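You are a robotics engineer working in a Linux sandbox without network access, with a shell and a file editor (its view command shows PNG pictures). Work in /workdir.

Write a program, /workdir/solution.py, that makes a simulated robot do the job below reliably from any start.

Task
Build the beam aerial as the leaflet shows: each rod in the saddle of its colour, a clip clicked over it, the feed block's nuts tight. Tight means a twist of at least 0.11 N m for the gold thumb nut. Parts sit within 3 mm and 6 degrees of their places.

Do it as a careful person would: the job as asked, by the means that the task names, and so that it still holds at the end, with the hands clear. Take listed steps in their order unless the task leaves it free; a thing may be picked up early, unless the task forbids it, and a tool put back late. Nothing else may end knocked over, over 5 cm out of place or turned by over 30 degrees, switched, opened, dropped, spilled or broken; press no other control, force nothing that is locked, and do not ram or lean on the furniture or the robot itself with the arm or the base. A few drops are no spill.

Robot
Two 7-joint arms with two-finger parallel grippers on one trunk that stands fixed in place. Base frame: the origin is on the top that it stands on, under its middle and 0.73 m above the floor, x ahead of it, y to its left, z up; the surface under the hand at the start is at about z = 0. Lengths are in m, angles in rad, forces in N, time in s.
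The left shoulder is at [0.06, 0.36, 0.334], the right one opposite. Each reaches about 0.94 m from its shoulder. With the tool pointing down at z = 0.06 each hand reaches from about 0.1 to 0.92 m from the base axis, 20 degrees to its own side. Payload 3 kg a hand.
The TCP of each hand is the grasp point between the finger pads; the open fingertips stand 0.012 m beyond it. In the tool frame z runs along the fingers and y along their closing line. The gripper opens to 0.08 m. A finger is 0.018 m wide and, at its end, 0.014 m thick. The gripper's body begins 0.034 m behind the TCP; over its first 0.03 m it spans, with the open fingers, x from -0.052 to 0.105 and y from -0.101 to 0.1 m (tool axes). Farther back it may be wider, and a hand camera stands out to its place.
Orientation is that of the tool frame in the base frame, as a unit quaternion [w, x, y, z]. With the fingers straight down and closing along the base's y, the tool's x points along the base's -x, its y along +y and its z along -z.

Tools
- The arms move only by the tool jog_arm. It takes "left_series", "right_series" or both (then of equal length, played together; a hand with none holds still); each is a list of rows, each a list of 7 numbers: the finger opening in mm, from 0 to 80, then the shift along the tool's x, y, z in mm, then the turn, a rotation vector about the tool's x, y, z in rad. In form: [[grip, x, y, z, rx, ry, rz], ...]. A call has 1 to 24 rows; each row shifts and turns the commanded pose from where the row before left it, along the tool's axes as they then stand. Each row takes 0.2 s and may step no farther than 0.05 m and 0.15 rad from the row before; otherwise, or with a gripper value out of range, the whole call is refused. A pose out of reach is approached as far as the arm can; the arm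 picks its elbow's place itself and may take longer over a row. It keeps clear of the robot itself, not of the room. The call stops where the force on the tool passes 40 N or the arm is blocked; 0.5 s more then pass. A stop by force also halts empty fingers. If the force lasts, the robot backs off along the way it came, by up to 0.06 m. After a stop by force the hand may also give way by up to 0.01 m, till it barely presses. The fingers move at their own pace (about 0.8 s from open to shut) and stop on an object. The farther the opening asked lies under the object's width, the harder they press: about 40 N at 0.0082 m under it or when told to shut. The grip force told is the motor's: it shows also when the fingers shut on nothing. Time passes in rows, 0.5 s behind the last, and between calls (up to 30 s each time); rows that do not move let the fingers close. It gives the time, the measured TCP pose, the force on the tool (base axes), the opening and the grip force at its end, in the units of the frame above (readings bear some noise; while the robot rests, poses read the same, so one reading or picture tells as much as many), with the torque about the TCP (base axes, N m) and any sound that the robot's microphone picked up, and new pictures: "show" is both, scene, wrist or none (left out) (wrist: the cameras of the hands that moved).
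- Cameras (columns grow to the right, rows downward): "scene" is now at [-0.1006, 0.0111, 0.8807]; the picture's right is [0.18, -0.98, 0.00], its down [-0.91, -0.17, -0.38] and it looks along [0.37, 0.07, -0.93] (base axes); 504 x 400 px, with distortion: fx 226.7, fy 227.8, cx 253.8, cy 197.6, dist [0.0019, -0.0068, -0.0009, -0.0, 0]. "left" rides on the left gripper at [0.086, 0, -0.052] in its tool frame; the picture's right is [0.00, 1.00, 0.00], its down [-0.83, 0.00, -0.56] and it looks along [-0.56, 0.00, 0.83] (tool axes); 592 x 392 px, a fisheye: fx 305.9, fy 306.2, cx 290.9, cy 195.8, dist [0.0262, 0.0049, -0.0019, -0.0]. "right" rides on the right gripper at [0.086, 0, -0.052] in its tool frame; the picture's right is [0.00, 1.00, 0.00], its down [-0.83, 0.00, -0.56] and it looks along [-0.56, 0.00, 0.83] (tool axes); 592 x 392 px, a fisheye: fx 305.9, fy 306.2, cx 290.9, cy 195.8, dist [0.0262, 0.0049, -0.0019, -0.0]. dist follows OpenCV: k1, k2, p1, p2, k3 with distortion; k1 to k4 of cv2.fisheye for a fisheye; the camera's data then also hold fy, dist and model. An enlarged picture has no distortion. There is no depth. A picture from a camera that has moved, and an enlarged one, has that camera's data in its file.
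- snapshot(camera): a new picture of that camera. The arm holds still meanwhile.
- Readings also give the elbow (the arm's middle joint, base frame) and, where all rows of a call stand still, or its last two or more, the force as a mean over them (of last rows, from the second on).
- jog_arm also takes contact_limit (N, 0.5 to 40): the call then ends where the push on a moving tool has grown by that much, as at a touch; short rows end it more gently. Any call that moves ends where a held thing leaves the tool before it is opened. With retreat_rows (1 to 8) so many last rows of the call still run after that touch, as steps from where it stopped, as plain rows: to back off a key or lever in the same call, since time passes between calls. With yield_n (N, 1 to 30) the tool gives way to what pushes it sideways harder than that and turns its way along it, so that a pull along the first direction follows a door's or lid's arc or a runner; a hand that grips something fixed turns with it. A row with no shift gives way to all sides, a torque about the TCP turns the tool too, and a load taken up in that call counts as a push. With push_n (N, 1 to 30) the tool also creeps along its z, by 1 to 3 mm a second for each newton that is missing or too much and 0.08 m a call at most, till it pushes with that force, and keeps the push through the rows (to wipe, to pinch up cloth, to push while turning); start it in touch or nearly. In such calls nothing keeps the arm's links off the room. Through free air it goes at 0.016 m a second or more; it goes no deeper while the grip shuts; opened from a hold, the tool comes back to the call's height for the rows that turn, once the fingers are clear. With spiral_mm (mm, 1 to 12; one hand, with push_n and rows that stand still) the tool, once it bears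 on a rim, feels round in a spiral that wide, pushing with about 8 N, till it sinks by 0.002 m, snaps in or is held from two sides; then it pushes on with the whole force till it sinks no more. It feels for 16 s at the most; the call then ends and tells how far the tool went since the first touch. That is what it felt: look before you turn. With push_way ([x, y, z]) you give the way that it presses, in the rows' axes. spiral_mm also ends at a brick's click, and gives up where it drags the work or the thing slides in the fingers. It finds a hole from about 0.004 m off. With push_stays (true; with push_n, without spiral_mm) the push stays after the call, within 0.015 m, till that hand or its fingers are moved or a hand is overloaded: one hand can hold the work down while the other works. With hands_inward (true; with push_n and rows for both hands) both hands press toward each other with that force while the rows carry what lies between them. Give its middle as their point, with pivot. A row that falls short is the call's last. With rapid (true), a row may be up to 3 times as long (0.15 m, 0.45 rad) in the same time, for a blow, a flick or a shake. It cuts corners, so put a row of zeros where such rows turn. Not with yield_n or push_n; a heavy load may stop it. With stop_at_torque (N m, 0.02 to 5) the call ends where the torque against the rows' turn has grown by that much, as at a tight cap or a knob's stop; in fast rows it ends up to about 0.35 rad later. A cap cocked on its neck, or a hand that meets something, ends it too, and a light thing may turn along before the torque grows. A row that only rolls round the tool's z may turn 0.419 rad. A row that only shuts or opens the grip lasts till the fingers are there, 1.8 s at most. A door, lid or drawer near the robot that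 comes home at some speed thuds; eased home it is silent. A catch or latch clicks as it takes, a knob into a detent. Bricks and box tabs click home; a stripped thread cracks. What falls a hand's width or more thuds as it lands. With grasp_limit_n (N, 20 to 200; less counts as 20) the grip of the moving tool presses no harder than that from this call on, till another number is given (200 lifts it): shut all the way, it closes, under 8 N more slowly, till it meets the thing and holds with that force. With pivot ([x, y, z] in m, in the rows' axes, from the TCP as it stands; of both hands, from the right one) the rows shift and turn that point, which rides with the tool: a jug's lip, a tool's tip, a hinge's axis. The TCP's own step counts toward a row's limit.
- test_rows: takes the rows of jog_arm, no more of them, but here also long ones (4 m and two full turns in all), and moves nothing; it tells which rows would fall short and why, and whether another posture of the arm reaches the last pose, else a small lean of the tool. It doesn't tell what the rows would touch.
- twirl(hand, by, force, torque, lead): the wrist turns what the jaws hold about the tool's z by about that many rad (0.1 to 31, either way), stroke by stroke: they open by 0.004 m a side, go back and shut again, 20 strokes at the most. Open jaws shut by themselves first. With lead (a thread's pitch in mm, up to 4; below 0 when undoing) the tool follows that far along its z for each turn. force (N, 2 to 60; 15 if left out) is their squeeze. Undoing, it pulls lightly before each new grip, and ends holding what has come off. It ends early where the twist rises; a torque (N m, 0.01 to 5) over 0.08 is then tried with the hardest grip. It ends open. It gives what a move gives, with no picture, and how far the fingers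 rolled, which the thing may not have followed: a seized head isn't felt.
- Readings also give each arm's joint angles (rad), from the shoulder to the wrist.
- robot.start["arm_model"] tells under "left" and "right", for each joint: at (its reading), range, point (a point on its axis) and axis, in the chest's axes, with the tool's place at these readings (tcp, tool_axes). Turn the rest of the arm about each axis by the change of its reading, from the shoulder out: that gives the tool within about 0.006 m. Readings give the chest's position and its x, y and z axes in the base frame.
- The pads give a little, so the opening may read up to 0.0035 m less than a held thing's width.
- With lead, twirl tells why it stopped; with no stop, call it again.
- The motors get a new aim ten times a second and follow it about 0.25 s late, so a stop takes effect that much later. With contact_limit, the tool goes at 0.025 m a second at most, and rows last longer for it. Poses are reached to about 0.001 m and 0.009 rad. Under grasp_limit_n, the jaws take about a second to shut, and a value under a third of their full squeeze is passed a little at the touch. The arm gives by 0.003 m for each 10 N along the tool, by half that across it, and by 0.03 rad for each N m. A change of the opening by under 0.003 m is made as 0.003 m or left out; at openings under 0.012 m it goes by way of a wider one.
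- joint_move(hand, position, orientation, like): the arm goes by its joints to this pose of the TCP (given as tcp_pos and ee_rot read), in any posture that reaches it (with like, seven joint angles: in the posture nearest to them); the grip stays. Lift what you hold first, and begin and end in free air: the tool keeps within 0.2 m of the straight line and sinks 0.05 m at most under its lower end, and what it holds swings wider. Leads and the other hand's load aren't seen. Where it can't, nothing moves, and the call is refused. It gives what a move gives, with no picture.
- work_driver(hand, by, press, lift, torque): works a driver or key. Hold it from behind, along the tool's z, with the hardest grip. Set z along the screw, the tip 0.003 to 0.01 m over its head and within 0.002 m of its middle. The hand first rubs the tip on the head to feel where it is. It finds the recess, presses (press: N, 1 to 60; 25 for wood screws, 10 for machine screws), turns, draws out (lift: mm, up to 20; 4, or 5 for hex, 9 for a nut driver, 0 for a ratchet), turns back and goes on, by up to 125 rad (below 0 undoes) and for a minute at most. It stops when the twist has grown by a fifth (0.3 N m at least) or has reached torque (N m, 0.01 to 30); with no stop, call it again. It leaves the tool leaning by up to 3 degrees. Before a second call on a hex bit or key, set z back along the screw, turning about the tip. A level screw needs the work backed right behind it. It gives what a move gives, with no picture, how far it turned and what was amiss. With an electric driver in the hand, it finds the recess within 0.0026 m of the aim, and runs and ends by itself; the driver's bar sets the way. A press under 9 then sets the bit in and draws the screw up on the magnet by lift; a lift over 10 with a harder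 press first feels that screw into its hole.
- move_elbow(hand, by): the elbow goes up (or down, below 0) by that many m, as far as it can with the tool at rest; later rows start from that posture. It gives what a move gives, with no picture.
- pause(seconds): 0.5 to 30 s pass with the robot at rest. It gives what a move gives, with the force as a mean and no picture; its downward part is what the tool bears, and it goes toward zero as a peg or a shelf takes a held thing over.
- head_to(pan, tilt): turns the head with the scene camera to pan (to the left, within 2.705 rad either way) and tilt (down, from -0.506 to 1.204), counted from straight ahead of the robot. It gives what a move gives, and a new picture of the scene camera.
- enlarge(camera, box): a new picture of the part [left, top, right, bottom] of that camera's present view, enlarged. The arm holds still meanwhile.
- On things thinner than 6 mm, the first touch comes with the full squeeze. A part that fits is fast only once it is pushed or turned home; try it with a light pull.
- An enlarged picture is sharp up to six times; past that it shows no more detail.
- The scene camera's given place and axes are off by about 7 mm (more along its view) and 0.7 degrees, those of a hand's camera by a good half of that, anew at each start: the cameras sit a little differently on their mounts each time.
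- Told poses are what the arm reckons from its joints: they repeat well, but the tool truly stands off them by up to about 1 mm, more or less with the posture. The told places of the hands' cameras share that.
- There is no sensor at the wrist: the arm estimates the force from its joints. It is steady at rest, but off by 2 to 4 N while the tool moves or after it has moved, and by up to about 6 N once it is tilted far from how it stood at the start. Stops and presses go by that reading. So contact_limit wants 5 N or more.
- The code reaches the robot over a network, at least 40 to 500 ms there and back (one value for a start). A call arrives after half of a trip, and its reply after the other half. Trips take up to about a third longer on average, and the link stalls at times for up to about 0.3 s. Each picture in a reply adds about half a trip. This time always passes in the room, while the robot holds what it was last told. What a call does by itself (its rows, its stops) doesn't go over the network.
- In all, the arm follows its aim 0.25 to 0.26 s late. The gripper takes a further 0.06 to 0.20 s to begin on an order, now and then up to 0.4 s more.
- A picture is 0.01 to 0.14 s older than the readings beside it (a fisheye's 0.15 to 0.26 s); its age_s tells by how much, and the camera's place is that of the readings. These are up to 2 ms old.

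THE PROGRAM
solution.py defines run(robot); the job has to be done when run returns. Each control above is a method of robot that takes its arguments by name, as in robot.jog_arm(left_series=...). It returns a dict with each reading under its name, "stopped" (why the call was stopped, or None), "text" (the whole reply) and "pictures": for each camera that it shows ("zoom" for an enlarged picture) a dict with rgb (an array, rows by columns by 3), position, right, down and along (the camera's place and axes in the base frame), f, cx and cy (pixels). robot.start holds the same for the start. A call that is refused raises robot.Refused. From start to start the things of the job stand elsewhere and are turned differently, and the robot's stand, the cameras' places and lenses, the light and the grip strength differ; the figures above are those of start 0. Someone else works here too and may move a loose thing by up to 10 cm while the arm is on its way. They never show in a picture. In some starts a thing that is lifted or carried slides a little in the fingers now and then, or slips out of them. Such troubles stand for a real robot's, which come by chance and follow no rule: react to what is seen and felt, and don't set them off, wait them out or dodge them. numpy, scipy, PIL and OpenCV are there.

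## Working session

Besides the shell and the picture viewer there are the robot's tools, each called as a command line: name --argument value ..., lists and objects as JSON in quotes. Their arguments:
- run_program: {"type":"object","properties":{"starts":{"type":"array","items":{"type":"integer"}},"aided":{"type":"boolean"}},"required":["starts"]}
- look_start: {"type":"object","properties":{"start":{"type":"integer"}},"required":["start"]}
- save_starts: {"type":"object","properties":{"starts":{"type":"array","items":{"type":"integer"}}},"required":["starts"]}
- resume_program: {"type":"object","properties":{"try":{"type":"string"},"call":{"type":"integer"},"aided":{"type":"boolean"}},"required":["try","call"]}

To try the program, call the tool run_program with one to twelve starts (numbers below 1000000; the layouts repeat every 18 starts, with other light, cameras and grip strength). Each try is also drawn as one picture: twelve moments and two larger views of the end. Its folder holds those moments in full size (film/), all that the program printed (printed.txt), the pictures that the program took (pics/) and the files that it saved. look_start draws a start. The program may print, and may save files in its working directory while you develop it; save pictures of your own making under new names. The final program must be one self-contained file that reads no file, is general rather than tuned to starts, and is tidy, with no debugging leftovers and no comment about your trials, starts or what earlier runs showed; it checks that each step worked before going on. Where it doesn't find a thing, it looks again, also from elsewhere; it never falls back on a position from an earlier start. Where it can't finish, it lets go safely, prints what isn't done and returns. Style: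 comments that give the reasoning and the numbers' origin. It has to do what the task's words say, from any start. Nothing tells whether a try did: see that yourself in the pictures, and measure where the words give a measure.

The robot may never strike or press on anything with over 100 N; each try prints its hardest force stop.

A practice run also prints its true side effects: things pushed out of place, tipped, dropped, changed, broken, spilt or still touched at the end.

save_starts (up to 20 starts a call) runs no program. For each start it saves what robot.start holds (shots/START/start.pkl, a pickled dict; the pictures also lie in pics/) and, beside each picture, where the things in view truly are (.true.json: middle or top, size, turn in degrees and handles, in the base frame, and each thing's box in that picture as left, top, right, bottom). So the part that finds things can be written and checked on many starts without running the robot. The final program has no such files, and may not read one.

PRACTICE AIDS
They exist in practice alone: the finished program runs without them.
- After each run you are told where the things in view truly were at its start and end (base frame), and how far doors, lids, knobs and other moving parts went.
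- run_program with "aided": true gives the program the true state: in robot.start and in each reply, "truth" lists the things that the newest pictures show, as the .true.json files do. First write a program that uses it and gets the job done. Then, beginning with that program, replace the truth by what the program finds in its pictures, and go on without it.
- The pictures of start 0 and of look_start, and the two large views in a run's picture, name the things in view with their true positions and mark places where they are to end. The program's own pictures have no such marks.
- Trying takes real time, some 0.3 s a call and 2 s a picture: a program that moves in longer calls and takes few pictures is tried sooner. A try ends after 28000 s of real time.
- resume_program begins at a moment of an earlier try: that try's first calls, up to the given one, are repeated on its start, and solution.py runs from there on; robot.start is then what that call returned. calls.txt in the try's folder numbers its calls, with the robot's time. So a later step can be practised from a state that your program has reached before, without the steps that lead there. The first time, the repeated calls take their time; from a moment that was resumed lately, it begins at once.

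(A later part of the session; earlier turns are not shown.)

```bash
cd /workdir; cat src/m_job.py
```

```text
# ----------------------------------------------------------------------------------------
# The job.
# ----------------------------------------------------------------------------------------

TOUCH = 6  # N; the force reading wanders by up to 4 N while the tool moves
# How high a part is held over its seat for a look: 8 mm or more over the studs or walls.
LOOK_LIFT = {"block": 0.034, "nut": 0.022, "clip": 0.024, **dict.fromkeys(COLOURS, 0.02)}
# How far over its seat a part comes to rest by itself: a nut on the thread, a clip on its catches.
FIRST_TOUCH = {"block": 0.0, "nut": 5.3 * MM, "clip": 1 * MM, **dict.fromkeys(COLOURS, 0.0)}
PITCH = 0.8  # mm; the studs are M5
TWIST = 0.16  # N m; the 0.11 asked for, and a margin for the wrist's estimate


def pose_error(kind, A, B):
    """The distance and angle between two poses of a part; a nut's turn doesn't count."""
    distance, angle = apart(A, B)
    return distance, np.arccos(min(1.0, A[:3, 2] @ B[:3, 2])) if kind == "nut" else angle


class Job:
    def __init__(self, robot):
        self.robot = robot
        chest = pose(robot.start["chest position"], np.array(robot.start["chest axes"]).T)
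        self.room = Room({hand: Chain(robot.start["arm_model"][hand], chest) for hand in HANDS})
        self.arms = [Arm(robot, hand, self.room) for hand in HANDS]
        self.arms[0].other, self.arms[1].other = self.arms[::-1]
        self.sight = Sight(robot, self.room, self.arms)
        self.failures = []  # the arm and the tool's pose, wherever one didn't get through
        self.last_place = None  # where a part that goes missing was last
        self.known = 0  # how many parts were known after the latest search

    def prepare(self):
        """Gets the arms out of the way, calibrates the cameras and finds the parts."""
        self.sight.find_fixtures()
        for arm in self.arms:
            arm.choose_park()
        self.park()
        self.sight.turn_head(0, 1.2)
        self.sight.find_fixtures()
        for arm in self.arms:
            self.sight.calibrate_hand(arm)
        mean = (self.arms[0].boom + self.arms[1].boom) / 2
        self.room.boom = pose(mean[:3, 3] * [1, 1, 0], bearing(mean[:3, 0]) * UP)
        self.sight.search(self.sight.all_found)
        self.known = len(self.room.parts)

    def park(self):
        """The arm that is farther out to its side goes first, to make way for the other."""
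        for arm in sorted(self.arms, key=lambda arm: -arm.tcp[1, 3] * arm.chain.shoulder[1]):
            arm.retire()

    # Choosing the next move.

    def barred(self, arm, T):
        gaps = [apart(T, tried) for other, tried in self.failures if other is arm]
        return sum(distance < 0.012 and angle < 10 * DEG for distance, angle in gaps) >= 2

    def planner(self, part, seat=None):
        seat = seat or next(seat for seat in SEATS if seat.kind == part.kind and not self.room.built(seat))
        return Planner(self.room, self.arms, self.sight.bench, self.barred, part, seat)

    def move_towards(self, seat, parts):
        """The move that gets one of the parts farthest on its way to the seat."""
        goal = self.room.boom @ seat.pose
        parts = sorted(parts, key=lambda part: (-round(part.pose[2, 2]), norm((part.pose - goal)[:3, 3])))
        planners = [self.planner(part, seat) for part in parts]
        ways = Planner.fitting_move, Planner.tipping_move, Planner.clearing_move
        return next(filter(None, (way(planner) for way, planner in itertools.product(ways, planners))), None)

    def forget(self, near=None):
        """Strikes loose parts off the list so that they are looked for anew: all, or those within
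        the hand's reach of one."""
        for part in self.room.loose():
            if near is None or norm((part.pose - near.pose)[:3, 3]) < 0.1:
                self.room.parts.remove(part)

    def find_lost(self):
        """Looks for parts that have gone missing at once, since they may lie in a hand's way."""
        if len(self.room.parts) < self.known:
            self.sight.search(lambda: len(self.room.parts) >= self.known, self.last_place)
        self.known = len(self.room.parts)

    def move_aside(self, part):
        """Moves a part to open bench, upright if that can be done in the same go. Tells whether
        there was a way to."""
        def plan():
            planner = self.planner(part)
            return planner.tipping_move() or planner.clearing_move()

        move = plan()
        if move:
            self.carry_out(move, plan, None)
        return bool(move)

    def clear_the_way(self, seat):
        """Moves out one part that the growing aerial would shut in. Tells whether there was one."""
        for part in self.room.loose():
            if part.kind != seat.kind and part.tries < 2:
                part.tries += 1
                if self.planner(part).gets_shut_in() and self.move_aside(part):
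                    return True
                part.tries = 2
        return False

    def advance(self, seat):
        """Makes one move for the seat's sake."""
        room = self.room
        if not room.loose(seat.kind):
            self.sight.search(lambda: room.loose(seat.kind))
        if not room.loose(seat.kind):
            self.forget()  # It may have been taken for another part.
            raise Setback("the part isn't to be found", 4)
        move = self.move_towards(seat, room.loose(seat.kind))
        if move:
            return self.carry_out(move, lambda: self.move_towards(seat, [move.part]), seat)
        wanted = cKDTree(np.vstack([carry(part.pose, SKINS[part.kind]) for part in room.loose(seat.kind)]))
        others = [(wanted.query(carry(part.pose, SKINS[part.kind]))[0].min(), part)
                  for part in room.loose() if part.kind != seat.kind]
        for distance, part in sorted(others, key=lambda pair: pair[0]):
            if distance < 0.12 and self.move_aside(part):
                return
        self.failures.clear()
        for part in room.loose(seat.kind):
            self.last_place = part.pose[:3, 3]
            self.forget(near=part)
        raise Setback("neither hand can get at the part", 3)

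    # Carrying a move out.

    def carry_out(self, move, replan, seat):
        """Looks at the part from above it, plans anew from that, and moves it."""
        part = move.part
        self.last_place = part.pose[:3, 3]
        for looks in range(4):
            arm = move.arm
            print("MOVE", part.kind, arm.hand, "seat" if move.seated is not None else move.rest[:3, 3], round(move.cost, 2), part.pose[:3, 3], move.grasp.tool[:3, 2])
            try:
                if looks and arm.is_near(move.way_in[-1]) and np.abs(arm.joints - move.joints).max() < 0.6:
                    break
                arm.travel(move.joints)
            except Setback:
                self.failures += [(arm, move.grasp.tool)] * 2
                raise
            if looks < 3:
                self.sight.examine(arm, part)
                move = replan()
                if not move:
                    raise Setback("seen from close by, the part lies too awkwardly")
        self.pick(move)
        over_origin = arm.joints
        try:
            arm.travel(move.next_joints)
            if move.seated is None:
                self.set_down(arm, move.way_down, move.way_off, move.rest, move.grasp.opening)
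            else:
                self.build_in(arm, seat, move.seated)
        except Setback:
            self.last_place = arm.tcp[:3, 3]
            if arm.load:
                self.failures.append((arm, move.way_down[0] if move.seated is None else
                                      self.room.boom @ move.seated @ inverse(move.grasp.grip)))
                arm.travel(over_origin)
                self.set_down(arm, move.way_out, move.way_in, move.grasp.gripped, move.grasp.opening)
            raise

    def descend(self, arm, way):
        """Goes down a way: briskly while the hand is 12 mm clear of everything, and then
        feeling for a touch. Gives the distance by which it fell short."""
        way = [arm.aim, *way[::-1]]
        steps = [T for A, B in zip(way, way[1:]) for T in between(A, B, 0.012, 0.1)]
        cloud = self.room.cloud(arm.load)

        def clear(T):
            points = carry(T, arm.outline())
            return points[:, 2].min() > 0.014 and cloud.query(points)[0].min() > 0.012 and hand_gap(
                T, max(arm.width, arm.opening), cloud.data[cloud.query_ball_point(T[:3, 3], 0.17)]) > 0.012

        brisk = len(list(itertools.takewhile(clear, steps[:-1])))
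        if brisk:
            arm.go(*steps[:brisk - 1][1::2], steps[brisk - 1])
        if arm.arrived:
            arm.go(*steps[brisk:], step=0.012, contact_limit=TOUCH + 2)
        return norm((arm.tcp - steps[-1])[:3, 3])

    def withdraw(self, arm, way):
        """Goes up a way from wherever the tool is on it."""
        arm.go(*[T for T in way[1:-1] if T[2, 3] > arm.tcp[2, 3]], way[-1], step=0.02)

    def pick(self, move):
        arm, part, grasp = move.arm, move.part, move.grasp
        arm.jaws(grasp.opening)
        if self.descend(arm, move.way_in) > 3 * MM:
            # A touch means that things lie otherwise than thought; without one, it is the arm
            # that can't get there.
            self.failures += [(arm, grasp.tool)] * (1 if arm.stopped else 2)
            if arm.stopped:
                self.forget(near=part)
            self.withdraw(arm, move.way_in)
            raise Setback("the hand didn't get down to the part")
        arm.jaws(0)
        # The pads give by up to 3.5 mm. Any hold will do just to move the part.
        exact = move.seated is not None or grasp.down is not grasp.tool
        print("grasp", part.kind, arm.width, grasp.width, (arm.tcp - grasp.tool)[:3, 3] / MM)
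        if arm.width < 2 * MM or (exact and not -3.5 * MM < arm.width - grasp.width < 1.5 * MM):
            self.failures.append((arm, grasp.tool))
            arm.jaws(min(0.08, max(grasp.opening, arm.width + 4 * MM)))
            self.withdraw(arm, move.way_in)
            raise Setback("the jaws didn't shut on the part as they should")
        arm.load, part.held, arm.grip = part, True, inverse(arm.tcp) @ grasp.gripped
        arm.grip[1, 3] = grasp.grip[1, 3]  # The jaws centre the part.
        low, out, high = move.way_out
        if np.abs(out - low).max() > 1e-6:
            arm.go(low, out, step=0.01, contact_limit=TOUCH + 4)
            if not arm.arrived:
                self.failures += [(arm, grasp.tool)] * 2
                self.release(arm, arm.tcp @ arm.grip, grasp.opening)
                arm.rise()
                raise Setback("the part caught on something")
        arm.go(high, step=0.02)

    def release(self, arm, T, opening):
        part, arm.load = arm.load, None
        part.held, part.pose = False, T
        arm.jaws(opening)
        return part

    def set_down(self, arm, way_down, way_off, rest, opening):
        """Lets go only once the bench is felt. The last of the way is slow, or it would knock."""
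        self.descend(arm, [shift(z=3 * MM) @ way_down[0], *way_down[1:]])
        if arm.arrived:
            arm.go(shift(z=-12 * MM) @ arm.aim, step=2 * MM, contact_limit=TOUCH)
        print("set down", (arm.tcp - way_down[0])[:3, 3] / MM)
        if arm.arrived:
            raise Setback("there is no bench under the part")
        self.release(arm, rest, opening).tries = 2
        self.withdraw(arm, way_off)

    # Building a part in.

    def look_at_seat(self, arm, seat, *poses):
        """An enlarged picture of the seat and of its part at these poses, and the boom's pose
        in it. Errors of the camera and the arm then cancel between the boom and the part."""
        corners = CORNERS[seat.kind].clip(-0.045, 0.045)
        deck = carry(arm.boom @ seat.pose, [(x, y, -0.012) for x in (-0.03, 0.03) for y in (-0.02, 0.02)])
        view = arm.look(np.vstack([deck] + [carry(T, 1.15 * corners) for T in poses]))
        blockers = self.room.solids()[:-2] + arm.solids() + [(SHAPES[seat.kind], poses[0])]
        T, share = fit(view, SHAPES["boom"], arm.boom, [2.5 * MM, 2.5 * MM, 0.8 * MM, 0, 0, 0.5 * DEG],
                       blockers=blockers)
        print("  boom", round(share, 2), ((T - arm.boom) @ seat.pose)[:3, 3] / MM, rotvec(inverse(arm.boom) @ T)[2] / DEG)
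        return view, T if share > 0.35 else arm.boom

    def measure_grip(self, arm, view, planned):
        """Finds the held part in the picture. It may have slid or turned between the pads."""
        kind, axes, blockers = arm.load.kind, arm.tcp[:3, :3], arm.solids()
        near = [2.5 * MM, 1.5 * MM, 0.8 * MM, 1 * DEG, 3 * DEG, 1 * DEG * (kind != "nut")]
        T, share = fit(view, SHAPES[kind], arm.tcp @ arm.grip, near, axes, blockers)
        slid = arm.tcp @ arm.grip
        for spread in ([10 * MM, 1.5 * MM, 8 * MM, 0, 20 * DEG, 0], near):
            slid, slid_share = fit(view, SHAPES[kind], slid, spread, axes, blockers)
        print("  grip", round(share, 2), (inverse(arm.tcp) @ T - arm.grip)[:3, 3] / MM, rotvec(inverse(arm.tcp) @ T @ inverse(arm.grip)) / DEG, "| slid", round(slid_share, 2), (inverse(arm.tcp) @ slid - arm.grip)[:3, 3] / MM, rotvec(inverse(arm.tcp) @ slid @ inverse(arm.grip)) / DEG)
        if slid_share > share + 0.05:
            T, share = slid, slid_share
        arm.grip = inverse(arm.tcp) @ T
        if share < 0.45 or arm.grip[:3, 2] @ planned[:3, 2] < np.cos(14 * DEG):
            raise Setback("the part sits badly in the fingers")

    def in_place(self, arm, view, part, boom):
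        """Checks in the picture that a built part sits well within the 3 mm and 6 degrees that are
        allowed. If it doesn't, it counts as loose again, or as missing."""
        kind, should = part.kind, boom @ inverse(self.room.boom) @ part.pose
        blockers = self.room.solids(part) + arm.solids()
        blockers += [(SHAPES[arm.load.kind], arm.tcp @ arm.grip)] if arm.load else []
        fits = [fit(view, SHAPES[kind], should, np.array([MM] * 3 + [2 * DEG, 2 * DEG, 2 * DEG * (kind != "nut")]) * size,
                    blockers=blockers) for size in (1.5, 7)]
        T, share = fits[fits[1][1] > fits[0][1] + 0.08]
        distance, angle = pose_error(kind, T, should)
        print("  in place", kind, [round(f[1], 2) for f in fits], (inverse(should) @ T)[:3, 3] / MM, round(angle / DEG, 1))
        if share > 0.4 and distance < 2.3 * MM and angle < 4.5 * DEG:
            return
        seat, part.seat, part.pose = part.seat, None, T
        if share <= 0.4:
            self.room.parts.remove(part)
        raise Setback(f"the {seat.name} isn't in its place")

    def align(self, arm, seat, seated):
        """Holds the part over its seat and corrects that by sight. Gives the tool's pose with the
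        part home."""
        goal, planned = arm.boom @ seated @ inverse(arm.grip), arm.grip
        for _ in range(4):
            arm.go(shift(z=LOOK_LIFT[seat.kind]) @ goal, step=0.012, contact_limit=TOUCH + 2)
            view, boom = self.look_at_seat(arm, seat, arm.tcp @ arm.grip)
            self.measure_grip(arm, view, planned)
            if seat.kind == "clip":
                self.in_place(arm, view, self.room.built(seat.needs), boom)
            before, goal = goal, boom @ seated @ inverse(arm.grip)
            distance, angle = apart(before, goal)
            if distance < 2.5 * MM and angle < 2.5 * DEG:
                return goal
        raise Setback("the part doesn't keep still in the fingers")

    def lower_into_seat(self, arm, seat, seated):
        """Lowers the part till it bears on its seat; if it lands on a rim, feels round for the way in."""
        for attempt in range(3):
            goal = self.align(arm, seat, seated)
            # The tool stands a little off its aim, and keeps doing so on the way down.
            aim = pose((arm.aim - arm.tcp)[:3, 3]) @ goal
            touch = FIRST_TOUCH[seat.kind]
            arm.go(shift(z=LOOK_LIFT[seat.kind] - 2 * MM) @ aim, shift(z=touch - 4 * MM) @ aim,
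                   step=3 * MM, contact_limit=TOUCH)
            height = (arm.tcp - goal)[2, 3] - touch
            print("  lowered", seat.kind, round(height / MM, 1), (arm.tcp - goal)[:2, 3] / MM)
            if height > 2 * MM and attempt:
                height = (arm.press(10, spiral_mm=3) - goal)[2, 3] - touch
                print("  spiral", round(height / MM, 1))
            if height < 2 * MM:
                return goal
            arm.go(shift(z=LOOK_LIFT[seat.kind] - height - touch) @ arm.aim, step=0.01)
        raise Setback("the part doesn't go into its seat")

    def click(self, arm):
        """Push fits take up to 30 N. This one may have snapped at the first touch already."""
        for force in (22, 30):
            arm.press(force)
            if "snap" in arm.sounds.split("pop")[-1]:
                return
        raise Setback("the clip doesn't click")

    def tighten(self, arm):
        """The thread is 5.3 mm long, which is 42 rad. Tells whether the twist was reached."""
        for _ in range(5):
            reply = arm.note(self.robot.twirl(hand=arm.hand, by=15, force=25, torque=TWIST, lead=PITCH))
            arm.aim = arm.tcp
            if "torque asked for" in reply["text"]:
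                return True
        return False

    def build_in(self, arm, seat, seated):
        opening, fast, arm.sounds = arm.width + PLAY, True, ""
        self.lower_into_seat(arm, seat, seated)
        if seat.kind == "clip":
            self.click(arm)
        if seat.kind == "nut":
            part, arm.load = arm.load, None
            fast = self.tighten(arm)
            arm.load = part
        part = self.release(arm, self.room.boom @ seated, opening)
        part.seat = seat
        arm.go(shift(z=0.045) @ arm.aim, step=0.015)
        view, boom = self.look_at_seat(arm, seat, arm.boom @ seated)
        self.in_place(arm, view, part, boom)
        if not fast:
            part.seat = None
            raise Setback("the nut doesn't get tight")
        print("BUILT", seat.name)

    def let_go(self, arm):
        """As a last resort, sets down what the hand holds on whatever is under it."""
        arm.go(shift(z=-arm.tcp[2, 3]) @ arm.aim, step=0.012, contact_limit=TOUCH)
        self.last_place = arm.tcp[:3, 3]
        self.room.parts.remove(self.release(arm, arm.tcp @ arm.grip, min(0.08, arm.width + PLAY)))
        arm.rise()

    def build(self):
        """Works through the leaflet in its order, and goes back to a step that has come undone."""
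        trouble = dict.fromkeys(SEATS, 0.0)
        while seat := next((seat for seat in SEATS if not self.room.built(seat)), None):
            if trouble[seat] > 14:
                raise Setback(f"the {seat.name} can't be built in")
            trouble[seat] += 0.25  # so that no step can go on for ever
            try:
                self.find_lost()
                if not self.clear_the_way(seat):
                    self.advance(seat)
            except Setback as setback:
                print(f"{seat.name}: {setback.args[0]}")
                trouble[seat] += setback.weight
                for arm in self.arms:
                    if arm.load:
                        self.let_go(arm)


def run(robot):
    job = Job(robot)
    for stage in (lambda: (job.prepare(), job.build()), job.park):
        try:
            stage()
        except Setback as setback:
            print(f"Stopped: {setback.args[0]}")
    undone = [seat.name for seat in SEATS if not job.room.built(seat)]
    print("Not done: " + ", ".join(undone) if undone else "The aerial is built.")
```

```bash
cd /workdir; cat src/h_room.py src/i_arm.py
```

```text
# ----------------------------------------------------------------------------------------
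# What the hands and arms have to keep clear of.
# ----------------------------------------------------------------------------------------

# One half of the hand as boxes in the tool frame: spans in x, |y| and z, in mm, measured with
# the other hand's camera. The first three are a finger, and move out by half the opening.
HAND_BOXES = np.array([
    [(-9.5, 9.5), (0, 14), (-5, 12)], [(-10, 10), (2, 20), (-14, -5)],
    [(-11, 11), (6, 26), (-34, -14)],
    [(-20, 20), (0, 103), (-80, -34)], [(-30, 30), (0, 105), (-125, -80)],  # body, with its cable
    [(-52, -20), (0, 15), (-78, -44)],  # the box on its back
    [(75, 109), (0, 13), (-80, -48)], [(20, 80), (0, 8), (-98, -67)],  # camera and bracket
    [(-45, 45), (0, 90), (-150, -108)]]) * MM  # last link
FINGER_TRAVEL = np.array([[[0], [0.5 * (k < 3)], [0]] for k in range(len(HAND_BOXES))])
HALF_HAND = [box(*spans, "black") for spans in HAND_BOXES[:4] / MM]  # what its own camera sees
TRAVEL_HEIGHT = 0.115  # the aerial is 79 mm tall, the tape measure 67 mm


def hand_outline():
    """Points on the boxes' edges, at most 18 mm apart, and the way each moves with the jaws."""
    points = []
    for (spans, travel), side in itertools.product(zip(HAND_BOXES, FINGER_TRAVEL), (-1, 1)):
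        for axis in range(3):
            ticks = list(spans)
            ticks[axis] = np.linspace(*spans[axis], int(np.ptp(spans[axis]) / (18 * MM)) + 2)
            points += [(x, side * y, z, 0, side * travel[1, 0], 0)
                       for x, y, z in itertools.product(*ticks)]
    return np.hsplit(np.unique(points, axis=0), 2)


HAND_POINTS, HAND_TRAVEL = hand_outline()


def hand_points(opening):
    return HAND_POINTS + opening * HAND_TRAVEL


def hand_gap(T, opening, points):
    """How far the nearest of the points is from the hand at T."""
    if not len(points):
        return 1.0
    local = (points - T[:3, 3]) @ T[:3, :3]
    local[:, 1] = np.abs(local[:, 1])
    boxes = HAND_BOXES + opening * FINGER_TRAVEL
    out = np.maximum(np.abs(local[:, None] - boxes.mean(2)) - np.ptp(boxes, axis=2) / 2, 0)
    return np.sqrt(np.einsum("pbi,pbi->pb", out, out).min())


def raised(T, points):
    """T, lifted till these points of the tool frame are all at travel height."""
    return shift(z=max(0.0, TRAVEL_HEIGHT - carry(T, points)[:, 2].min())) @ T


def capsule_gap(points, first, second, radius):
    along = second - first
    offsets = points[..., None, :] - first
    share = np.clip(np.einsum("...ci,ci->...c", offsets, along) / (along ** 2).sum(1), 0, 1)
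    offsets = offsets - share[..., None] * along
    return (np.sqrt(np.einsum("...i,...i->...", offsets, offsets)) - radius).min(-1)


def trunk(chains):
    """The robot's fixed parts as capsules: the head's post with its foot, plate and mast, and
    under each shoulder the column with its base."""
    capsules = [((0, 0, 0), (0, 0, 0.03), 0.055), ((-0.08, 0, 0.07), (0.04, 0, 0.07), 0.028),
                ((0, 0, 0.08), (-0.16, 0, 0.85), 0.022)]
    for chain in chains:
        foot = chain.shoulder * [1, 1, 0]
        capsules += [(foot, chain.shoulder, 0.075),
                     (foot + [-0.06, 0, 0], foot + [-0.08, 0, 0.02], 0.1)]
    return [np.array(column, float) for column in zip(*capsules)]


class Part:
    def __init__(self, kind, T):
        self.kind, self.pose = kind, T
        self.seat = None
        self.held = False
        self.tries = 0  # at getting it out of the growing aerial's way


class Room:
    def __init__(self, chains):
        self.chains = chains
        self.trunk = trunk(chains.values())
        self.boom = self.leaflet = None
        self.parts = []
        self.clutter = np.zeros((0, 3))  # points on things that don't belong to the job

    def loose(self, kind=None):
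        return [part for part in self.parts
                if not (part.seat or part.held) and kind in (None, part.kind)]

    def built(self, seat):
        return next((part for part in self.parts if part.seat is seat), None)

    def things(self, without=None):
        """Shapes and poses of all that is known to stand on the bench."""
        known = [(part.kind, part.pose) for part in self.parts
                 if part is not without and not part.held]
        return known + [("boom", self.boom), ("leaflet", self.leaflet)]

    def solids(self, without=None):
        return [(SHAPES[kind], T) for kind, T in self.things(without)]

    def cloud(self, without, seats=()):
        """Their surfaces as points, with these seats filled."""
        things = self.things(without)
        things += [(seat.kind, self.boom @ seat.pose) for seat in seats if not self.built(seat)]
        return cKDTree(np.vstack([self.clutter] + [carry(T, SKINS[kind]) for kind, T in things]))

    def wall_gap(self, points):
        """The wall runs along the boom, right behind the leaflet's prop."""
        behind = self.boom[:3, 1] @ (self.leaflet - self.boom)[:3, 3] + 0.193
        return behind - (points - self.boom[:3, 3]) @ self.boom[:3, 1]

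    def gap(self, points, other_arm):
        """The room that points have before they come too near something big. The robot itself
        stops about 25 mm short of its own body; 8 mm cover the error of the leaflet's pose."""
        capsules = [np.concatenate(pair) for pair in zip(self.trunk, other_arm)]
        gap = np.minimum(capsule_gap(points, *capsules) - 0.025, self.wall_gap(points) - 0.02)
        return np.minimum(gap, LEAFLET_ROOM.gap(carry(inverse(self.leaflet), points)) - 0.008)


# ----------------------------------------------------------------------------------------
# One arm: its readings, moves and camera.
# ----------------------------------------------------------------------------------------

class Setback(Exception):
    """A step didn't work out; it can be planned anew from how things now stand. The weight
    tells how much that counts towards giving the step up."""

    def __init__(self, what, weight=1):
        super().__init__(what)
        self.weight = weight


class Arm:
    def __init__(self, robot, hand, room):
        self.robot, self.hand, self.room, self.chain = robot, hand, room, room.chains[hand]
        self.sounds = ""  # what the microphone has picked up lately
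        self.note(robot.start)
        self.aim, self.opening = self.tcp, min(self.width, 0.08)
        self.lens = robot.start["pictures"][hand]
        self.mount = inverse(self.tcp) @ View(self.lens).told
        self.fix = None  # the camera's true pose in the told one, once calibrated
        self.boom = None  # the boom's pose as this arm reckons it
        self.table = table_colour(self.lens["rgb"])
        self.other = None
        self.park = self.joints
        self.trail = []  # the postures that the arm has come by since it was parked
        self.arrived, self.stopped = True, None  # how the last move ended
        self.load, self.grip = None, None  # the part held and its pose in the tool frame

    def note(self, reply):
        w, x, y, z = reply[self.hand + "_ee_rot"]
        self.tcp = pose(reply[self.hand + "_tcp_pos"], Rotation.from_quat([x, y, z, w]).as_matrix())
        self.width = reply[self.hand + "_gripper_width"]
        self.joints = np.array(reply[self.hand + "_joint angles"])
        self.sounds += "".join(line for line in reply.get("text", "").splitlines() if "heard" in line)
        return reply

    def outline(self):
        """Points on the hand and on what it holds, in the tool frame."""
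        if self.load is None:
            return hand_points(self.opening)
        return np.vstack([hand_points(self.width), carry(self.grip, SKINS[self.load.kind][::4])])

    def solids(self):
        """The hand as its own camera sees it: shapes and poses."""
        halves = [self.tcp, self.tcp @ turn(z=np.pi)]
        return ([(HALF_HAND[:3], T @ shift(y=self.width / 2)) for T in halves]
                + [(HALF_HAND[3:], T) for T in halves])

    def choose_park(self):
        """The idle arm waits high up and as far round to its own side as the wall allows. There
        it is out of the other arm's way and out of the head's view of the bench."""
        for azimuth in np.arange(80, -61, -10) * DEG * np.sign(self.chain.shoulder[1]):
            at = self.chain.shoulder * [1, 1, 0] + carry(turn(z=azimuth), (0.4, 0, 0.72))
            T = downward(at, azimuth + np.pi / 2)
            found = self.room.wall_gap(carry(T, HAND_POINTS)).min() > 0.06 and self.posture(T)
            if found:
                self.park = found[1]
                return

    def link_gap(self, joints, other_joints):
        """The room left round the links from the elbow on, for a stack of postures. They stay
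        above all that lies on the bench."""
        first, second, radius = self.chain.links(joints)
        link = np.array([2, 2, 3, 3, 3, 3, 4, 4, 5, 5])
        share = np.array([0, 1, 0, 0.25, 0.5, 0.75, 0, 1, 0, 1])[:, None]
        points = first[:, link] + share * (second - first)[:, link]
        others = self.other.chain.links(other_joints)
        gap = (np.minimum(self.room.gap(points, others), points[..., 2] - 0.04) - radius[link]).min(1)
        # joint_move keeps the wrist's middle 0.22 m from the axis of the other shoulder.
        wrists = (first[:, 4] + second[:, 4]) / 2
        return np.minimum(gap, capsule_gap(wrists, others[0][1:2], others[1][1:2], 0.222))

    def posture(self, T, ways=(), spare=0.08):
        """The easiest posture at T from which the arm can follow each way, a list of poses,
        while the other arm is parked. Gives its cost and the joints at the first way's end."""
        chain = self.chain

        def ranked(lasts):
            found = chain.postures(T, lasts)
            found = found[chain.spare(found) > spare]
            strain = chain.strain(found)
            found, strain = found[strain < 5], strain[strain < 5]
            gap = self.link_gap(found, self.other.park) if len(found) else strain
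            cost = strain + 0.5 * ramp(gap, 0.03, 0)
            return [(cost[k], found[k]) for k in np.argsort(cost) if gap[k] > 0]

        coarse = ranked(np.arange(chain.low[6], chain.high[6], 4 * DEG))
        if not coarse:
            return None
        fine = ranked(coarse[0][1][6] + np.linspace(-3, 3, 25) * DEG)
        for cost, joints in fine[:1] + coarse[2:14:4]:
            ends = [self.traced(joints, T, way, spare) for way in ways or [[]]]
            if all(end is not None for end in ends):
                return cost, ends[0]
        return None

    def traced(self, joints, T, way, spare):
        """The joints after jogging from T along the way, or None if something is in the way."""
        passed = [joints]
        for A, B in zip([T, *way], way):
            for step in between(A, B, 0.05, 0.3):
                passed.append(self.chain.follow(passed[-1], step))
                if passed[-1] is None or self.chain.spare(passed[-1]) < spare / 2:
                    return None
        passed = np.array(passed)
        clear = self.link_gap(passed, self.other.park).min() > 0
        return passed[-1] if clear and (not way or self.chain.agility(passed).min() > 0.11) else None

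    def route(self, goal, seed=0):
        """Postures that lead to the goal on straight lines in joint space, high enough over the
        bench and clear of the big things, or None."""
        outline, other = self.outline(), self.other.chain.links(self.other.joints)

        def gap(path):
            tools = self.chain.forward(path)[0]
            points = outline @ tools[:, :3, :3].transpose(0, 2, 1) + tools[:, None, :3, 3]
            height = points[..., 2].min(1) - 0.08
            return np.min([height, self.room.gap(points, other).min(1),
                           self.link_gap(path, self.other.joints)], 0)

        def clear(a, b):
            share = np.linspace(0, 1, int(np.abs(b - a).max() / 0.1) + 6)[:, None]
            # 15 mm to spare, but for the first and last stretch if an end has less.
            need = np.minimum(0.015, np.minimum(ends[0] + 0.02 * norm(a + share * (b - a) - start),
                                                ends[1] + 0.02 * norm(a + share * (b - a) - goal)))
            return all((gap((a + share * (b - a))[k::3]) > need[k::3] - 0.004).all() for k in range(3))

        start = self.joints
        ends = gap(np.array([start, goal]))
        if not seed and clear(start, goal):
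            return [goal]
        rng = np.random.default_rng(seed)
        vias = start + rng.uniform(0, 1, (400, 1)) * (goal - start)
        vias += rng.normal(0, 1, vias.shape) * rng.uniform(0.05, 0.7, (400, 1))
        vias = vias.clip(self.chain.low + 0.1, self.chain.high - 0.1)
        vias = vias[np.argsort(norm(vias - start) + norm(vias - goal))]
        tilts = self.chain.forward(np.vstack([start, goal, vias]))[0][:, 2, 2]
        vias = vias[tilts[2:] < tilts[:2].max() + 0.25]  # The hand keeps pointing down.
        vias = vias[gap(vias) > 0.02]
        firsts, lasts = [], []
        for via in vias:
            onward, back = clear(start, via), clear(via, goal)
            if onward and back:
                return [via, goal]
            firsts += [via] * onward
            lasts += [via] * back
        for first, last in itertools.product(firsts[:12], lasts[:12]):
            if clear(first, last):
                return [first, last, goal]
        return None

    def swing(self, joints, halvings=1):
        """Goes to a posture by joint_move and tells whether that was allowed. It refuses to stray
        far from the straight line, so a long way may take two calls."""
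        T, start = self.chain.forward(joints)[0], self.joints
        try:
            reply = self.note(self.robot.joint_move(
                hand=self.hand, position=T[:3, 3].tolist(), like=joints.tolist(),
                orientation=np.roll(Rotation.from_matrix(T[:3, :3]).as_quat(), 1).tolist()))
        except self.robot.Refused:
            halfway = (self.joints + joints) / 2
            return halvings > 0 and all(self.swing(q, halvings - 1) for q in (halfway, joints))
        self.trail.append(start)
        self.arrived = not reply["stopped"] and apart(self.tcp, T)[0] < 0.005
        self.aim = T if self.arrived else self.tcp
        self.check_load()
        if not self.arrived:
            raise Setback(f"the {self.hand} arm was stopped: {reply['stopped']}")
        return True

    def travel(self, joints):
        """Parks the other arm and goes to the posture, if need be by way of its own park."""
        self.other.retire()
        if not self.move_to(joints):
            self.retire()
            if not self.move_to(joints):
                raise Setback(f"no way for the {self.hand} arm")

    def retire(self):
        """Goes to the park. Where it finds no way there, it first goes back as it came."""
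        trail = self.trail[:]
        while not self.move_to(self.park):
            if not (trail and self.swing(trail.pop())):
                raise Setback(f"no way back for the {self.hand} arm")
        self.trail.clear()

    def stands_at(self, joints):
        """Joints 1 and 3 can make up for each other, so it is the links that count."""
        here, there = (self.chain.forward(q) for q in (self.joints, joints))
        return np.abs(here[0] - there[0]).max() < 0.012 and norm(here[1] - there[1]).max() < 0.02

    def is_near(self, T):
        distance, angle = apart(self.tcp, T)
        return distance < 0.025 and angle < 16 * DEG

    def move_to(self, joints):
        """Tells whether the arm got there."""
        if self.stands_at(joints):
            return True
        self.rise()
        routes = (self.route(joints, seed) for seed in range(3))
        return any(route and all(self.swing(via) for via in route) for route in routes)

    def check_load(self):
        """The thinnest hold, on a rod's shaft, is 6 mm wide."""
        if self.load and self.width < 2 * MM:
            self.room.parts.remove(self.load)
            self.load = None
            raise Setback("the part slipped out of the fingers")

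    def rise(self):
        above = raised(self.aim, self.outline())
        if above[2, 3] - self.aim[2, 3] > 0.008:
            self.go(above)

    def go(self, *poses, step=0.035, opening=None, still=0, **more):
        """Jogs through the poses, then stands for some rows. Gives the reply; self.arrived
        tells whether the tool got there."""
        if opening is not None:
            self.opening = opening
        moves = []
        for goal in poses:
            for T in between(self.aim, goal, step, 0.12):
                move = inverse(self.aim) @ T
                moves.append([*move[:3, 3] / MM, *rotvec(move)])
                self.aim = T
        rows = [[float(v) for v in (self.opening / MM, *move)] for move in moves + [[0] * 6] * still]
        for first in range(0, len(rows), 24):  # A call takes 24 rows at the most.
            reply = self.note(self.robot.jog_arm(
                **{self.hand + "_series": rows[first:first + 24]}, **more))
            if reply["stopped"]:
                break
        distance, angle = apart(self.aim, self.tcp)
        self.stopped = reply["stopped"]
        self.arrived = not self.stopped and distance < 2.5 * MM and angle < 1.5 * DEG
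        if not self.arrived:
            self.aim = self.tcp  # Rows go on from where the arm stopped.
        self.check_load()
        return reply

    def press(self, force, **more):
        """Pushes straight down and eases off again. Gives the tool's pose under the push."""
        self.go(still=8, push_n=force, push_way=(-self.aim[2, :3]).tolist(), **more)
        pressed = self.tcp
        # The arm gives by 0.3 mm to the N, so its aim has gone that much deeper than the tool.
        self.aim = shift(z=-0.3 * MM * force) @ pressed
        self.go(shift(z=-0.5 * MM) @ pressed, step=3 * MM)
        self.aim = self.tcp
        return pressed

    def jaws(self, opening):
        return self.go(opening=opening, still=1)

    def camera_at(self, T):
        """The hand's camera as it would stand with the tool at T."""
        told = T @ self.mount
        axes = dict(zip(("right", "down", "along", "position"), told[:3].T))
        return View({**self.lens, **axes}, self.fix)

    def look(self, points=None):
        """A picture, enlarged round the points if any are given."""
        if points is None:
            return View(self.robot.snapshot(camera=self.hand)["pictures"][self.hand], self.fix)
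        return enlarged(self.robot, self.hand, self.camera_at(self.tcp), points, self.fix)


def enlarged(robot, camera, view, points, fix):
    """A new, square picture of the part of the view that shows the points."""
    pixels = view.project(points)
    low, high = pixels.min(0), pixels.max(0)
    half = np.clip((high - low).max() / 2, view.size[0] / 20, view.size.min() / 2)
    middle = np.clip((low + high) / 2, half, view.size - half)
    frame = [int(v) for v in (*middle - half, *middle + half)]
    return View(robot.enlarge(camera=camera, box=frame)["pictures"]["zoom"], fix)
```

```bash
cd /workdir; cat src/j_plan.py
```

```text
# ----------------------------------------------------------------------------------------
# Planning the next move of a part. A part that can be taken from straight above goes to its
# seat. One that lies awkwardly is first moved to open bench; one on its side is tipped upright.
# ----------------------------------------------------------------------------------------

SIZE = {kind: np.ptp(corners, axis=0) for kind, corners in CORNERS.items()}
PLAY = 10 * MM  # how much wider than the part the jaws open


class Grasp:
    """A way to take a resting part. gripped is the part's pose once the jaws have shut. If it
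    were set down on the same spot, the tool would end at down and the part at rest."""

    def __init__(self, cost, tool, width, opening, gripped, down=None, rest=None):
        self.cost, self.tool, self.width, self.opening = cost, tool, width, min(opening, 0.08)
        self.gripped = gripped
        self.down = tool if down is None else down
        self.rest = gripped if rest is None else rest
        self.grip = inverse(tool) @ gripped


def fitting_grasps(kind, P):
    """Grasps from above, with the fingertips high enough to clear the seat. The block is taken
    beside its rods, across its width; the others across their x. A slight lean keeps the wrist
    off the shoulder where a saddle stands close before it."""
    if P[2, 2] < 0.9:
        return
    if kind == "block":
        places = [((x, 0, 8), yaw, 0, 28) for x in (-22, 22) for yaw in (90, 270)]
    elif kind == "nut":
        places = [((0, 0, 9), yaw, 0, 17.5) for yaw in range(0, 360, 30)]
    else:
        height, width = (10.5, 27) if kind == "clip" else (12.5, 14)
        places = [((0, 0, height), yaw, lean, width) for lean in (0, 14, -14) for yaw in (0, 180)]
    for at, yaw, lean, width in places:
        # It leans about a line 8 mm beyond the TCP, where the pads bear.
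        tool = downward(np.array(at) * MM, yaw * DEG) @ about(8 * MM * UP, (0, lean * DEG, 0))
        tool = shift(z=abs(lean) / 10 * MM) @ tool
        yield Grasp(abs(lean) / 35, P @ tool, width * MM, width * MM + PLAY, P)


def tipping_grasps(kind, P):
    """Grasps that turn a clip or nut by a quarter towards upright. The hand can lean 50 degrees
    with its camera up and 30 with it down before it nears the bench; the part falls the last 10."""
    if P[2, 2] > 0.9:
        return
    if P[2, 2] > -0.9:
        tops = [unit(P[:3, 2] * [1, 1, 0])]
    else:
        tops = [(P @ turn(z=a * DEG))[:3, 1] for a in range(0, 360, 30 if kind == "nut" else 180)]
    middle = P[:3, 3]
    for top, lean in itertools.product(tops, (50 * DEG, -30 * DEG)):
        axis = np.cross(top, UP)
        rest = resting(kind, about(middle, 90 * DEG * axis) @ P)
        tipped = resting(kind, about(middle, 80 * DEG * axis) @ P)
        # The TCP is 17.5 mm up both before and after, which keeps the fingertips 3 mm up.
        at = middle + (17.5 * MM - middle[2]) * UP + (17.5 * MM - rest[2, 3]) * top
        tool = downward(at, bearing(axis) + np.pi * (lean > 0)) @ turn(y=lean)
        width = np.ptp(carry(P, CORNERS[kind]) @ axis)
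        yield Grasp(0.2 * (lean < 0), tool, width, width + PLAY, P, tipped @ inverse(P) @ tool, rest)


def holds(kind, P):
    """Where the jaws can hold a part just to move it: cost, place and closing line in the part's
    frame, width, the most skew in degrees, and how high up the fingertips may be (all in mm)."""
    x, y, z = np.eye(3)
    if kind == "nut" and abs(P[2, 2]) > 0.9:
        return [(0, 0 * x, spun(z, a * DEG)[0], 17.5, 0, 10) for a in range(0, 180, 15)]
    if kind == "nut":
        return [(0, 0 * x, unit(np.cross(P[2, :3], z)), 17.5, 24, 7), (0.3, 0 * x, z, 13, 24, 10)]
    if kind == "clip":  # A pad fits between its legs, so across them it is taken at one leg.
        found = [(0, 0 * x, x, 27, 24, 12)]
        found += [(0.4, s * 11 * x, line, width, 12, 12)
                  for s in (-1, 1) for line, width in ((y, 16), (z, 20.6))]
        return [hold for hold in found if abs(P[2, :3] @ hold[2]) < 0.5]
    if kind == "block":
        return ([(0, s * 24 * x, y, 28, 12, 10) for s in (-1, 1)] + [(0.3, 0 * x, x, 68, 0, 10)]
                + [(0.4 + abs(s) / 100, s * y, x, 6, 36, 7) for s in (-74, -55, -30, 30, 55, 74)])
    end = ROD_LENGTH[kind] / 2 - 8
    return [(0, 0 * x, x, 14, 24, 11)] + [(0.2 + abs(s) / 200, s * y, x, 7, 36, 7)
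                                          for s in (-end, -45, -25, 25, 45, end)]


def side_grasps(kind, P):
    """Grasps at the holds, the plainest first. Leaning and rolling keep the hand's wide body off
    the boom; a skewed grasp turns the part as the jaws shut."""
    places = holds(kind, P)
    choices = [(hold[0] + (lean / 50) ** 2 + (roll / 14) ** 2 + (skew / 24) ** 2, k, flip, lean, roll, skew)
               for k, hold in enumerate(places) for flip in (0, 180) for lean in (0, 18, 34, 48, -15, -28)
               for skew in range(-hold[4], hold[4] + 1, 12) for roll in (0, -5, 5, -9, 9, -13, 13)]
    for cost, k, flip, lean, roll, skew in sorted(choices):
        _, place, line, width, _, highest = places[k]
        at, opening = carry(P, place * MM), max((width + 0.4 * abs(skew)) * MM + PLAY, 0.018)
        # The outer edge of the lower finger, 14 mm thick, starts 2.7 mm over the bench. The upper
        # one of a rolled hand must still come down beside the part as the jaws shut.
        if 2.7 + (14 + opening / MM / 2 + width / 2) * np.sin(abs(roll) * DEG) > highest:
            continue
        tool = (downward(at, bearing(P[:3, :3] @ line) + (flip + skew) * DEG)
                @ turn(x=roll * DEG) @ turn(y=lean * DEG) @ shift(z=-6 * MM))
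        tips = carry(tool, hand_points(opening)[HAND_TRAVEL[:, 1] != 0])[:, 2].min()
        yield Grasp(cost, shift(z=2.7 * MM - tips) @ tool, width * MM, opening, about(at, skew * DEG * UP) @ P)


def end_grasps(kind, P):
    """A rod close alongside the boom leaves the hand no room across it. It is taken by the ends
    of its hub, with the fingertips 1.2 mm off the shaft; leaning, they cover 5 mm of a corner."""
    for lean, flip in itertools.product((34, 45, -28), (0, 180)) if kind in COLOURS else ():
        tool = downward(P[:3, 3], bearing(P[:3, 1]) + flip * DEG) @ turn(y=lean * DEG)
        yield Grasp(2.0, tool @ shift(z=-16.2 * MM), 22 * MM, 22 * MM + PLAY, P)


def moving_grasps(kind, P):
    """All grasps that are good enough to move a part, the plainest first."""
    return heapq.merge(side_grasps(kind, P), end_grasps(kind, P), key=lambda grasp: grasp.cost)


class Move:
    """One pick and place. Ways are lists of poses that start low and end at travel height."""

    def __init__(self, part, arm, grasp, cost, joints, way_in, way_out):
        self.part, self.arm, self.grasp, self.cost, self.joints = part, arm, grasp, cost, joints
        self.way_in, self.way_out = way_in, way_out
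        self.seated = None  # the part's pose in the boom's frame, if it goes to its seat
        self.rest = self.way_down = self.way_off = None  # else its next pose on the bench
        self.next_joints = None


class Planner:
    def __init__(self, room, arms, bench, barred, part, seat):
        self.room, self.arms, self.part, self.kind = room, arms, part, part.kind
        self.seat, self.bench, self.barred = seat, bench, barred
        last = max(k for k, other in enumerate(SEATS) if other.kind == part.kind)
        self.now, self.later = room.cloud(part), room.cloud(part, SEATS[:last])
        self.seatings = {}

    def free(self, way, opening, cloud, margin):
        """Whether the hand can follow the way without touching the bench or what lies on it."""
        if carry(way[0], hand_points(opening))[:, 2].min() < 1.5 * MM:
            return False
        near = cloud.data[cloud.query_ball_point(way[0][:3, 3], 0.17)]
        steps = [way[0]] + [T for A, B in zip(way, way[1:]) for T in between(A, B, 0.012, 0.1)]
        return all(hand_gap(T, opening, near) > margin for T in steps)

    def approach(self, tool, opening, P, cloud, margin):
        """The open hand's way up from a part at P: back along the fingers first, or straight."""
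        if hand_gap(tool, opening, carry(P, SKINS[self.kind])) < 1 * MM:
            return None
        for back in (0.025, 0.0) if tool[2, 2] > -0.99 else (0.0,):
            way = [tool, tool @ shift(z=-back)]
            way.append(raised(way[-1], hand_points(opening)))
            if self.free(way, opening, cloud, margin):
                return way
        return None

    def carried(self, grasp):
        return np.vstack([hand_points(grasp.width), carry(grasp.grip, CORNERS[self.kind])])

    def departure(self, grasp, cloud, margin):
        """The way out with the part: straight up, or first level out from under the boom, with a
        turn if the part is hemmed in."""
        held = carry(grasp.grip, SKINS[self.kind])
        at_rest = cloud.query(carry(self.part.pose, SKINS[self.kind]))[0].min()
        # Between two skins the distance reads up to 2.5 mm too long.
        need = min(margin + 2.5 * MM, at_rest - 0.5 * MM)
        low = shift(z=3 * MM) @ grasp.tool
        for spin, length in itertools.product((0, 20, -20, 40, -40), (0, 0.025, 0.05, 0.08, 0.12)):
            for a in range(0, 360 if length else 1, 30):
                slide = length * (self.room.boom @ turn(z=a * DEG))[:3, 0]
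                out = pose(slide) @ about(low[:3, 3], spin * DEG * UP) @ low
                passed = itertools.chain(
                    (shift(z=z * MM) @ out for z in (36, 24, *range(0, 80, 4))),
                    (T for B in [out] for T in between(low, B, 0.004, 0.03)))
                if all(cloud.query(carry(T, held), distance_upper_bound=0.02)[0].min() > need
                       for T in passed):
                    way = [low, out, raised(out, self.carried(grasp))]
                    if self.free(way, grasp.width, cloud, min(margin, 2 * MM)):
                        return way
        return None

    def reach(self, arm, ways, outlines, easy):
        """The arm's cost and joints for ways that begin at one pose, or None. Where easy, with
        enough in hand that a part some mm off its place can still be reached."""
        other = arm.other.chain.links(arm.other.park)
        for way, outline in zip(ways, outlines):
            points = np.vstack([carry(T, outline) for T in way])
            if self.room.gap(points, other).min() < 0.012 * easy:
                return None
        found = arm.posture(ways[0][0], [way[1:] for way in ways], 0.2 if easy else 0.12)
        return found if found and found[0] < (1.0 if easy else 3.0) else None

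    def takes(self, grasp, P, arms, margin, easy=False, later=False):
        """A move for each of the arms that can take the part at P with the grasp, now or when the
        part's turn has come."""
        cloud = self.later if later else self.now
        way_in = self.approach(grasp.tool, grasp.opening, P, cloud, margin)
        if way_in is None:
            return []
        arms = [arm for arm in arms if norm(grasp.tool[:3, 3] - arm.chain.shoulder) < 0.95
                and not self.barred(arm, grasp.tool)]
        arms = [arm for arm in arms if self.reach(arm, [way_in], [hand_points(grasp.opening)], easy)]
        way_out = arms and self.departure(grasp, cloud, margin)
        if not way_out or self.view_of(arms[0], way_in[-1], P) < 0.5:
            return []
        moves = []
        for arm in arms:
            found = self.reach(arm, [way_in, way_out], [hand_points(grasp.opening), self.carried(grasp)], easy)
            if found:
                # Time counts a little: a rad of travel takes 1.5 s.
                cost = grasp.cost + found[0] + 0.1 * np.abs(found[1] - arm.joints).max()
                cost += 0.4 * (not arm.other.stands_at(arm.other.park)) - 0.3 * arm.is_near(way_in[-1])
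                moves.append(Move(self.part, arm, grasp, cost, found[1], way_in, way_out))
        return moves

    def view_of(self, arm, T, P):
        """The share of the part that the camera would see with the tool at T."""
        view, points = arm.camera_at(T), carry(P, SKINS[self.kind][::5])
        things = [(SHAPES[kind], T) for kind, T in self.room.things(self.part)
                  if kind == "boom" or T[2, 3] > 0.03]
        return np.mean(view.shows(view.project(points)) & ~hidden(view.eye, points, things))

    def seating(self, arm, grip):
        """The easiest way for the arm to hold the part over its seat: cost, joints and pose."""
        if self.kind == "nut":  # round, so any grip comes to the same
            grip = inverse(downward(inverse(grip)[:3, 3], 0))
        key = arm.hand, tuple(np.round(grip, 3).ravel())
        if key not in self.seatings:
            found = []
            for yaw in range(0, 360, 90 if self.kind == "nut" else 180):
                tool = self.room.boom @ self.seat.pose @ turn(z=yaw * DEG) @ inverse(grip)
                outline = np.vstack([hand_points(0.04), carry(grip, CORNERS[self.kind])])
                reach = not self.barred(arm, tool) and self.reach(
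                    arm, [[tool, raised(tool, outline)]], [outline], False)
                if reach and reach[0] < 1.5:
                    found.append((*reach, tool))
            self.seatings[key] = found
        return self.seatings[key]

    def fittings(self, P, arms, margin, easy=False):
        """Moves that take the part from P to its seat."""
        for grasp in fitting_grasps(self.kind, P):
            able = [arm for arm in arms if self.seating(arm, grasp.grip)]
            for move in self.takes(grasp, P, able, margin, easy, easy) if able else []:
                cost, move.next_joints, tool = min(
                    self.seating(move.arm, grasp.grip),
                    key=lambda found: found[0] + 0.1 * np.abs(found[1] - move.joints).max())
                move.cost += cost + 0.1 * np.abs(move.next_joints - move.joints).max()
                move.seated = inverse(self.room.boom) @ tool @ grasp.grip
                yield move

    def ready(self, P, arms):
        """Whether one of the arms can easily get the part further from P."""
        tippings = (self.takes(grasp, P, arms, 8 * MM, True, True) for grasp in tipping_grasps(self.kind, P))
        return any(self.fittings(P, arms, 8 * MM, True)) or any(tippings)

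    def stage(self, move):
        """Finds the move a spot on the bench from which the part is ready to go on, if
        possible in the same hand. Tells whether there is one."""
        arm, grasp = move.arm, move.grasp
        here, goal = grasp.rest[:3, 3] * [1, 1, 0], (self.room.boom @ self.seat.pose)[:3, 3]
        spots = self.bench.spots()
        # The hand wants about 0.13 m from tall things and 0.09 m from other parts, and an arm
        # is at ease about 0.5 m from its shoulder.
        tall = self.later.data[:, 2] > 0.025
        to_tall, to_low = (cKDTree(self.later.data[some, :2]).query(spots[:, :2])[0] for some in (tall, ~tall))
        to_tall = np.minimum(to_tall, capsule_gap(spots, *self.room.trunk) - 0.03)
        effort = (0.4 * norm(spots - here) + 0.3 * norm(spots - goal)
                  + 0.6 * ramp(to_tall, 0.13, 0.03) + 0.4 * ramp(to_low, 0.09, 0.03)
                  + 2 * ramp(np.abs(norm((spots - arm.chain.shoulder)[:, :2]) - 0.52), 0.1, 0.6))
        yaws = np.arange(-180, 180, 30) * DEG
        effort = effort[:, None] + 0.03 * np.abs(yaws)
        effort += np.random.default_rng(0).uniform(0, 0.25, effort.shape)  # for variety early on
        fallback, tried = None, 0
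        for index in np.argsort(effort, axis=None)[:1500]:
            level = pose(spots[index // len(yaws)], yaws[index % len(yaws)] * UP) @ pose(-here)
            rest, tool = level @ grasp.rest, level @ grasp.down
            points = carry(rest, SKINS[self.kind][::4])
            if self.later.query(points, distance_upper_bound=0.03)[0].min() < 0.025 or not self.bench.bears(points):
                continue
            way = self.approach(tool, grasp.opening, level @ grasp.down @ grasp.grip, self.now, 8 * MM)
            if way is None or self.barred(arm, tool):
                continue
            down = [tool, raised(tool, self.carried(grasp))]
            found = self.reach(arm, [down, way], [self.carried(grasp), hand_points(grasp.opening)], False)
            tried += 1
            if found and found[0] < 2:
                choice = rest, down, way, found[1]
                if self.ready(rest, [arm]):
                    fallback = choice
                    break
                if fallback is None and self.ready(rest, [arm.other]):
                    fallback = choice
            if tried > (50 if fallback else 200):
                break
        if fallback:
            move.rest, move.way_down, move.way_off, move.next_joints = fallback
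        return bool(fallback)

    def best(self, grasps, margin):
        """The cheapest move with one of the grasps that has a spot to go to."""
        moves = []
        for grasp in grasps:
            if len(moves) > 11 or (moves and grasp.cost > min(move.cost for move in moves) - 0.3):
                break
            moves += self.takes(grasp, self.part.pose, self.arms, margin)
        return next((move for move in sorted(moves, key=lambda move: move.cost)[:4]
                     if self.stage(move)), None)

    def fitting_move(self, most=3.5):
        moves = [move for move in self.fittings(self.part.pose, self.arms, 4 * MM) if move.cost < most]
        return min(moves, key=lambda move: move.cost, default=None)

    def tipping_move(self):
        return self.best(tipping_grasps(self.kind, self.part.pose), 5 * MM)

    def clearing_move(self):
        P = self.part.pose
        return self.best(moving_grasps(self.kind, P), 5 * MM) or self.best(moving_grasps(self.kind, P), 2 * MM)

    def gets_shut_in(self):
        """Whether the steps before the part's turn would make it harder to get at."""
        P = self.part.pose
        if self.later.query(carry(P, SKINS[self.kind]))[0].min() > 0.13:
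            return False

        def plainest(most, later):
            grasps = itertools.takewhile(lambda grasp: grasp.cost < most, moving_grasps(self.kind, P))
            return next((grasp.cost for grasp in grasps
                         if self.takes(grasp, P, self.arms, 5 * MM, later=later)), None)

        cost = plainest(2.5, False)
        return cost is None or plainest(max(0.6, cost + 0.2), True) is None
```

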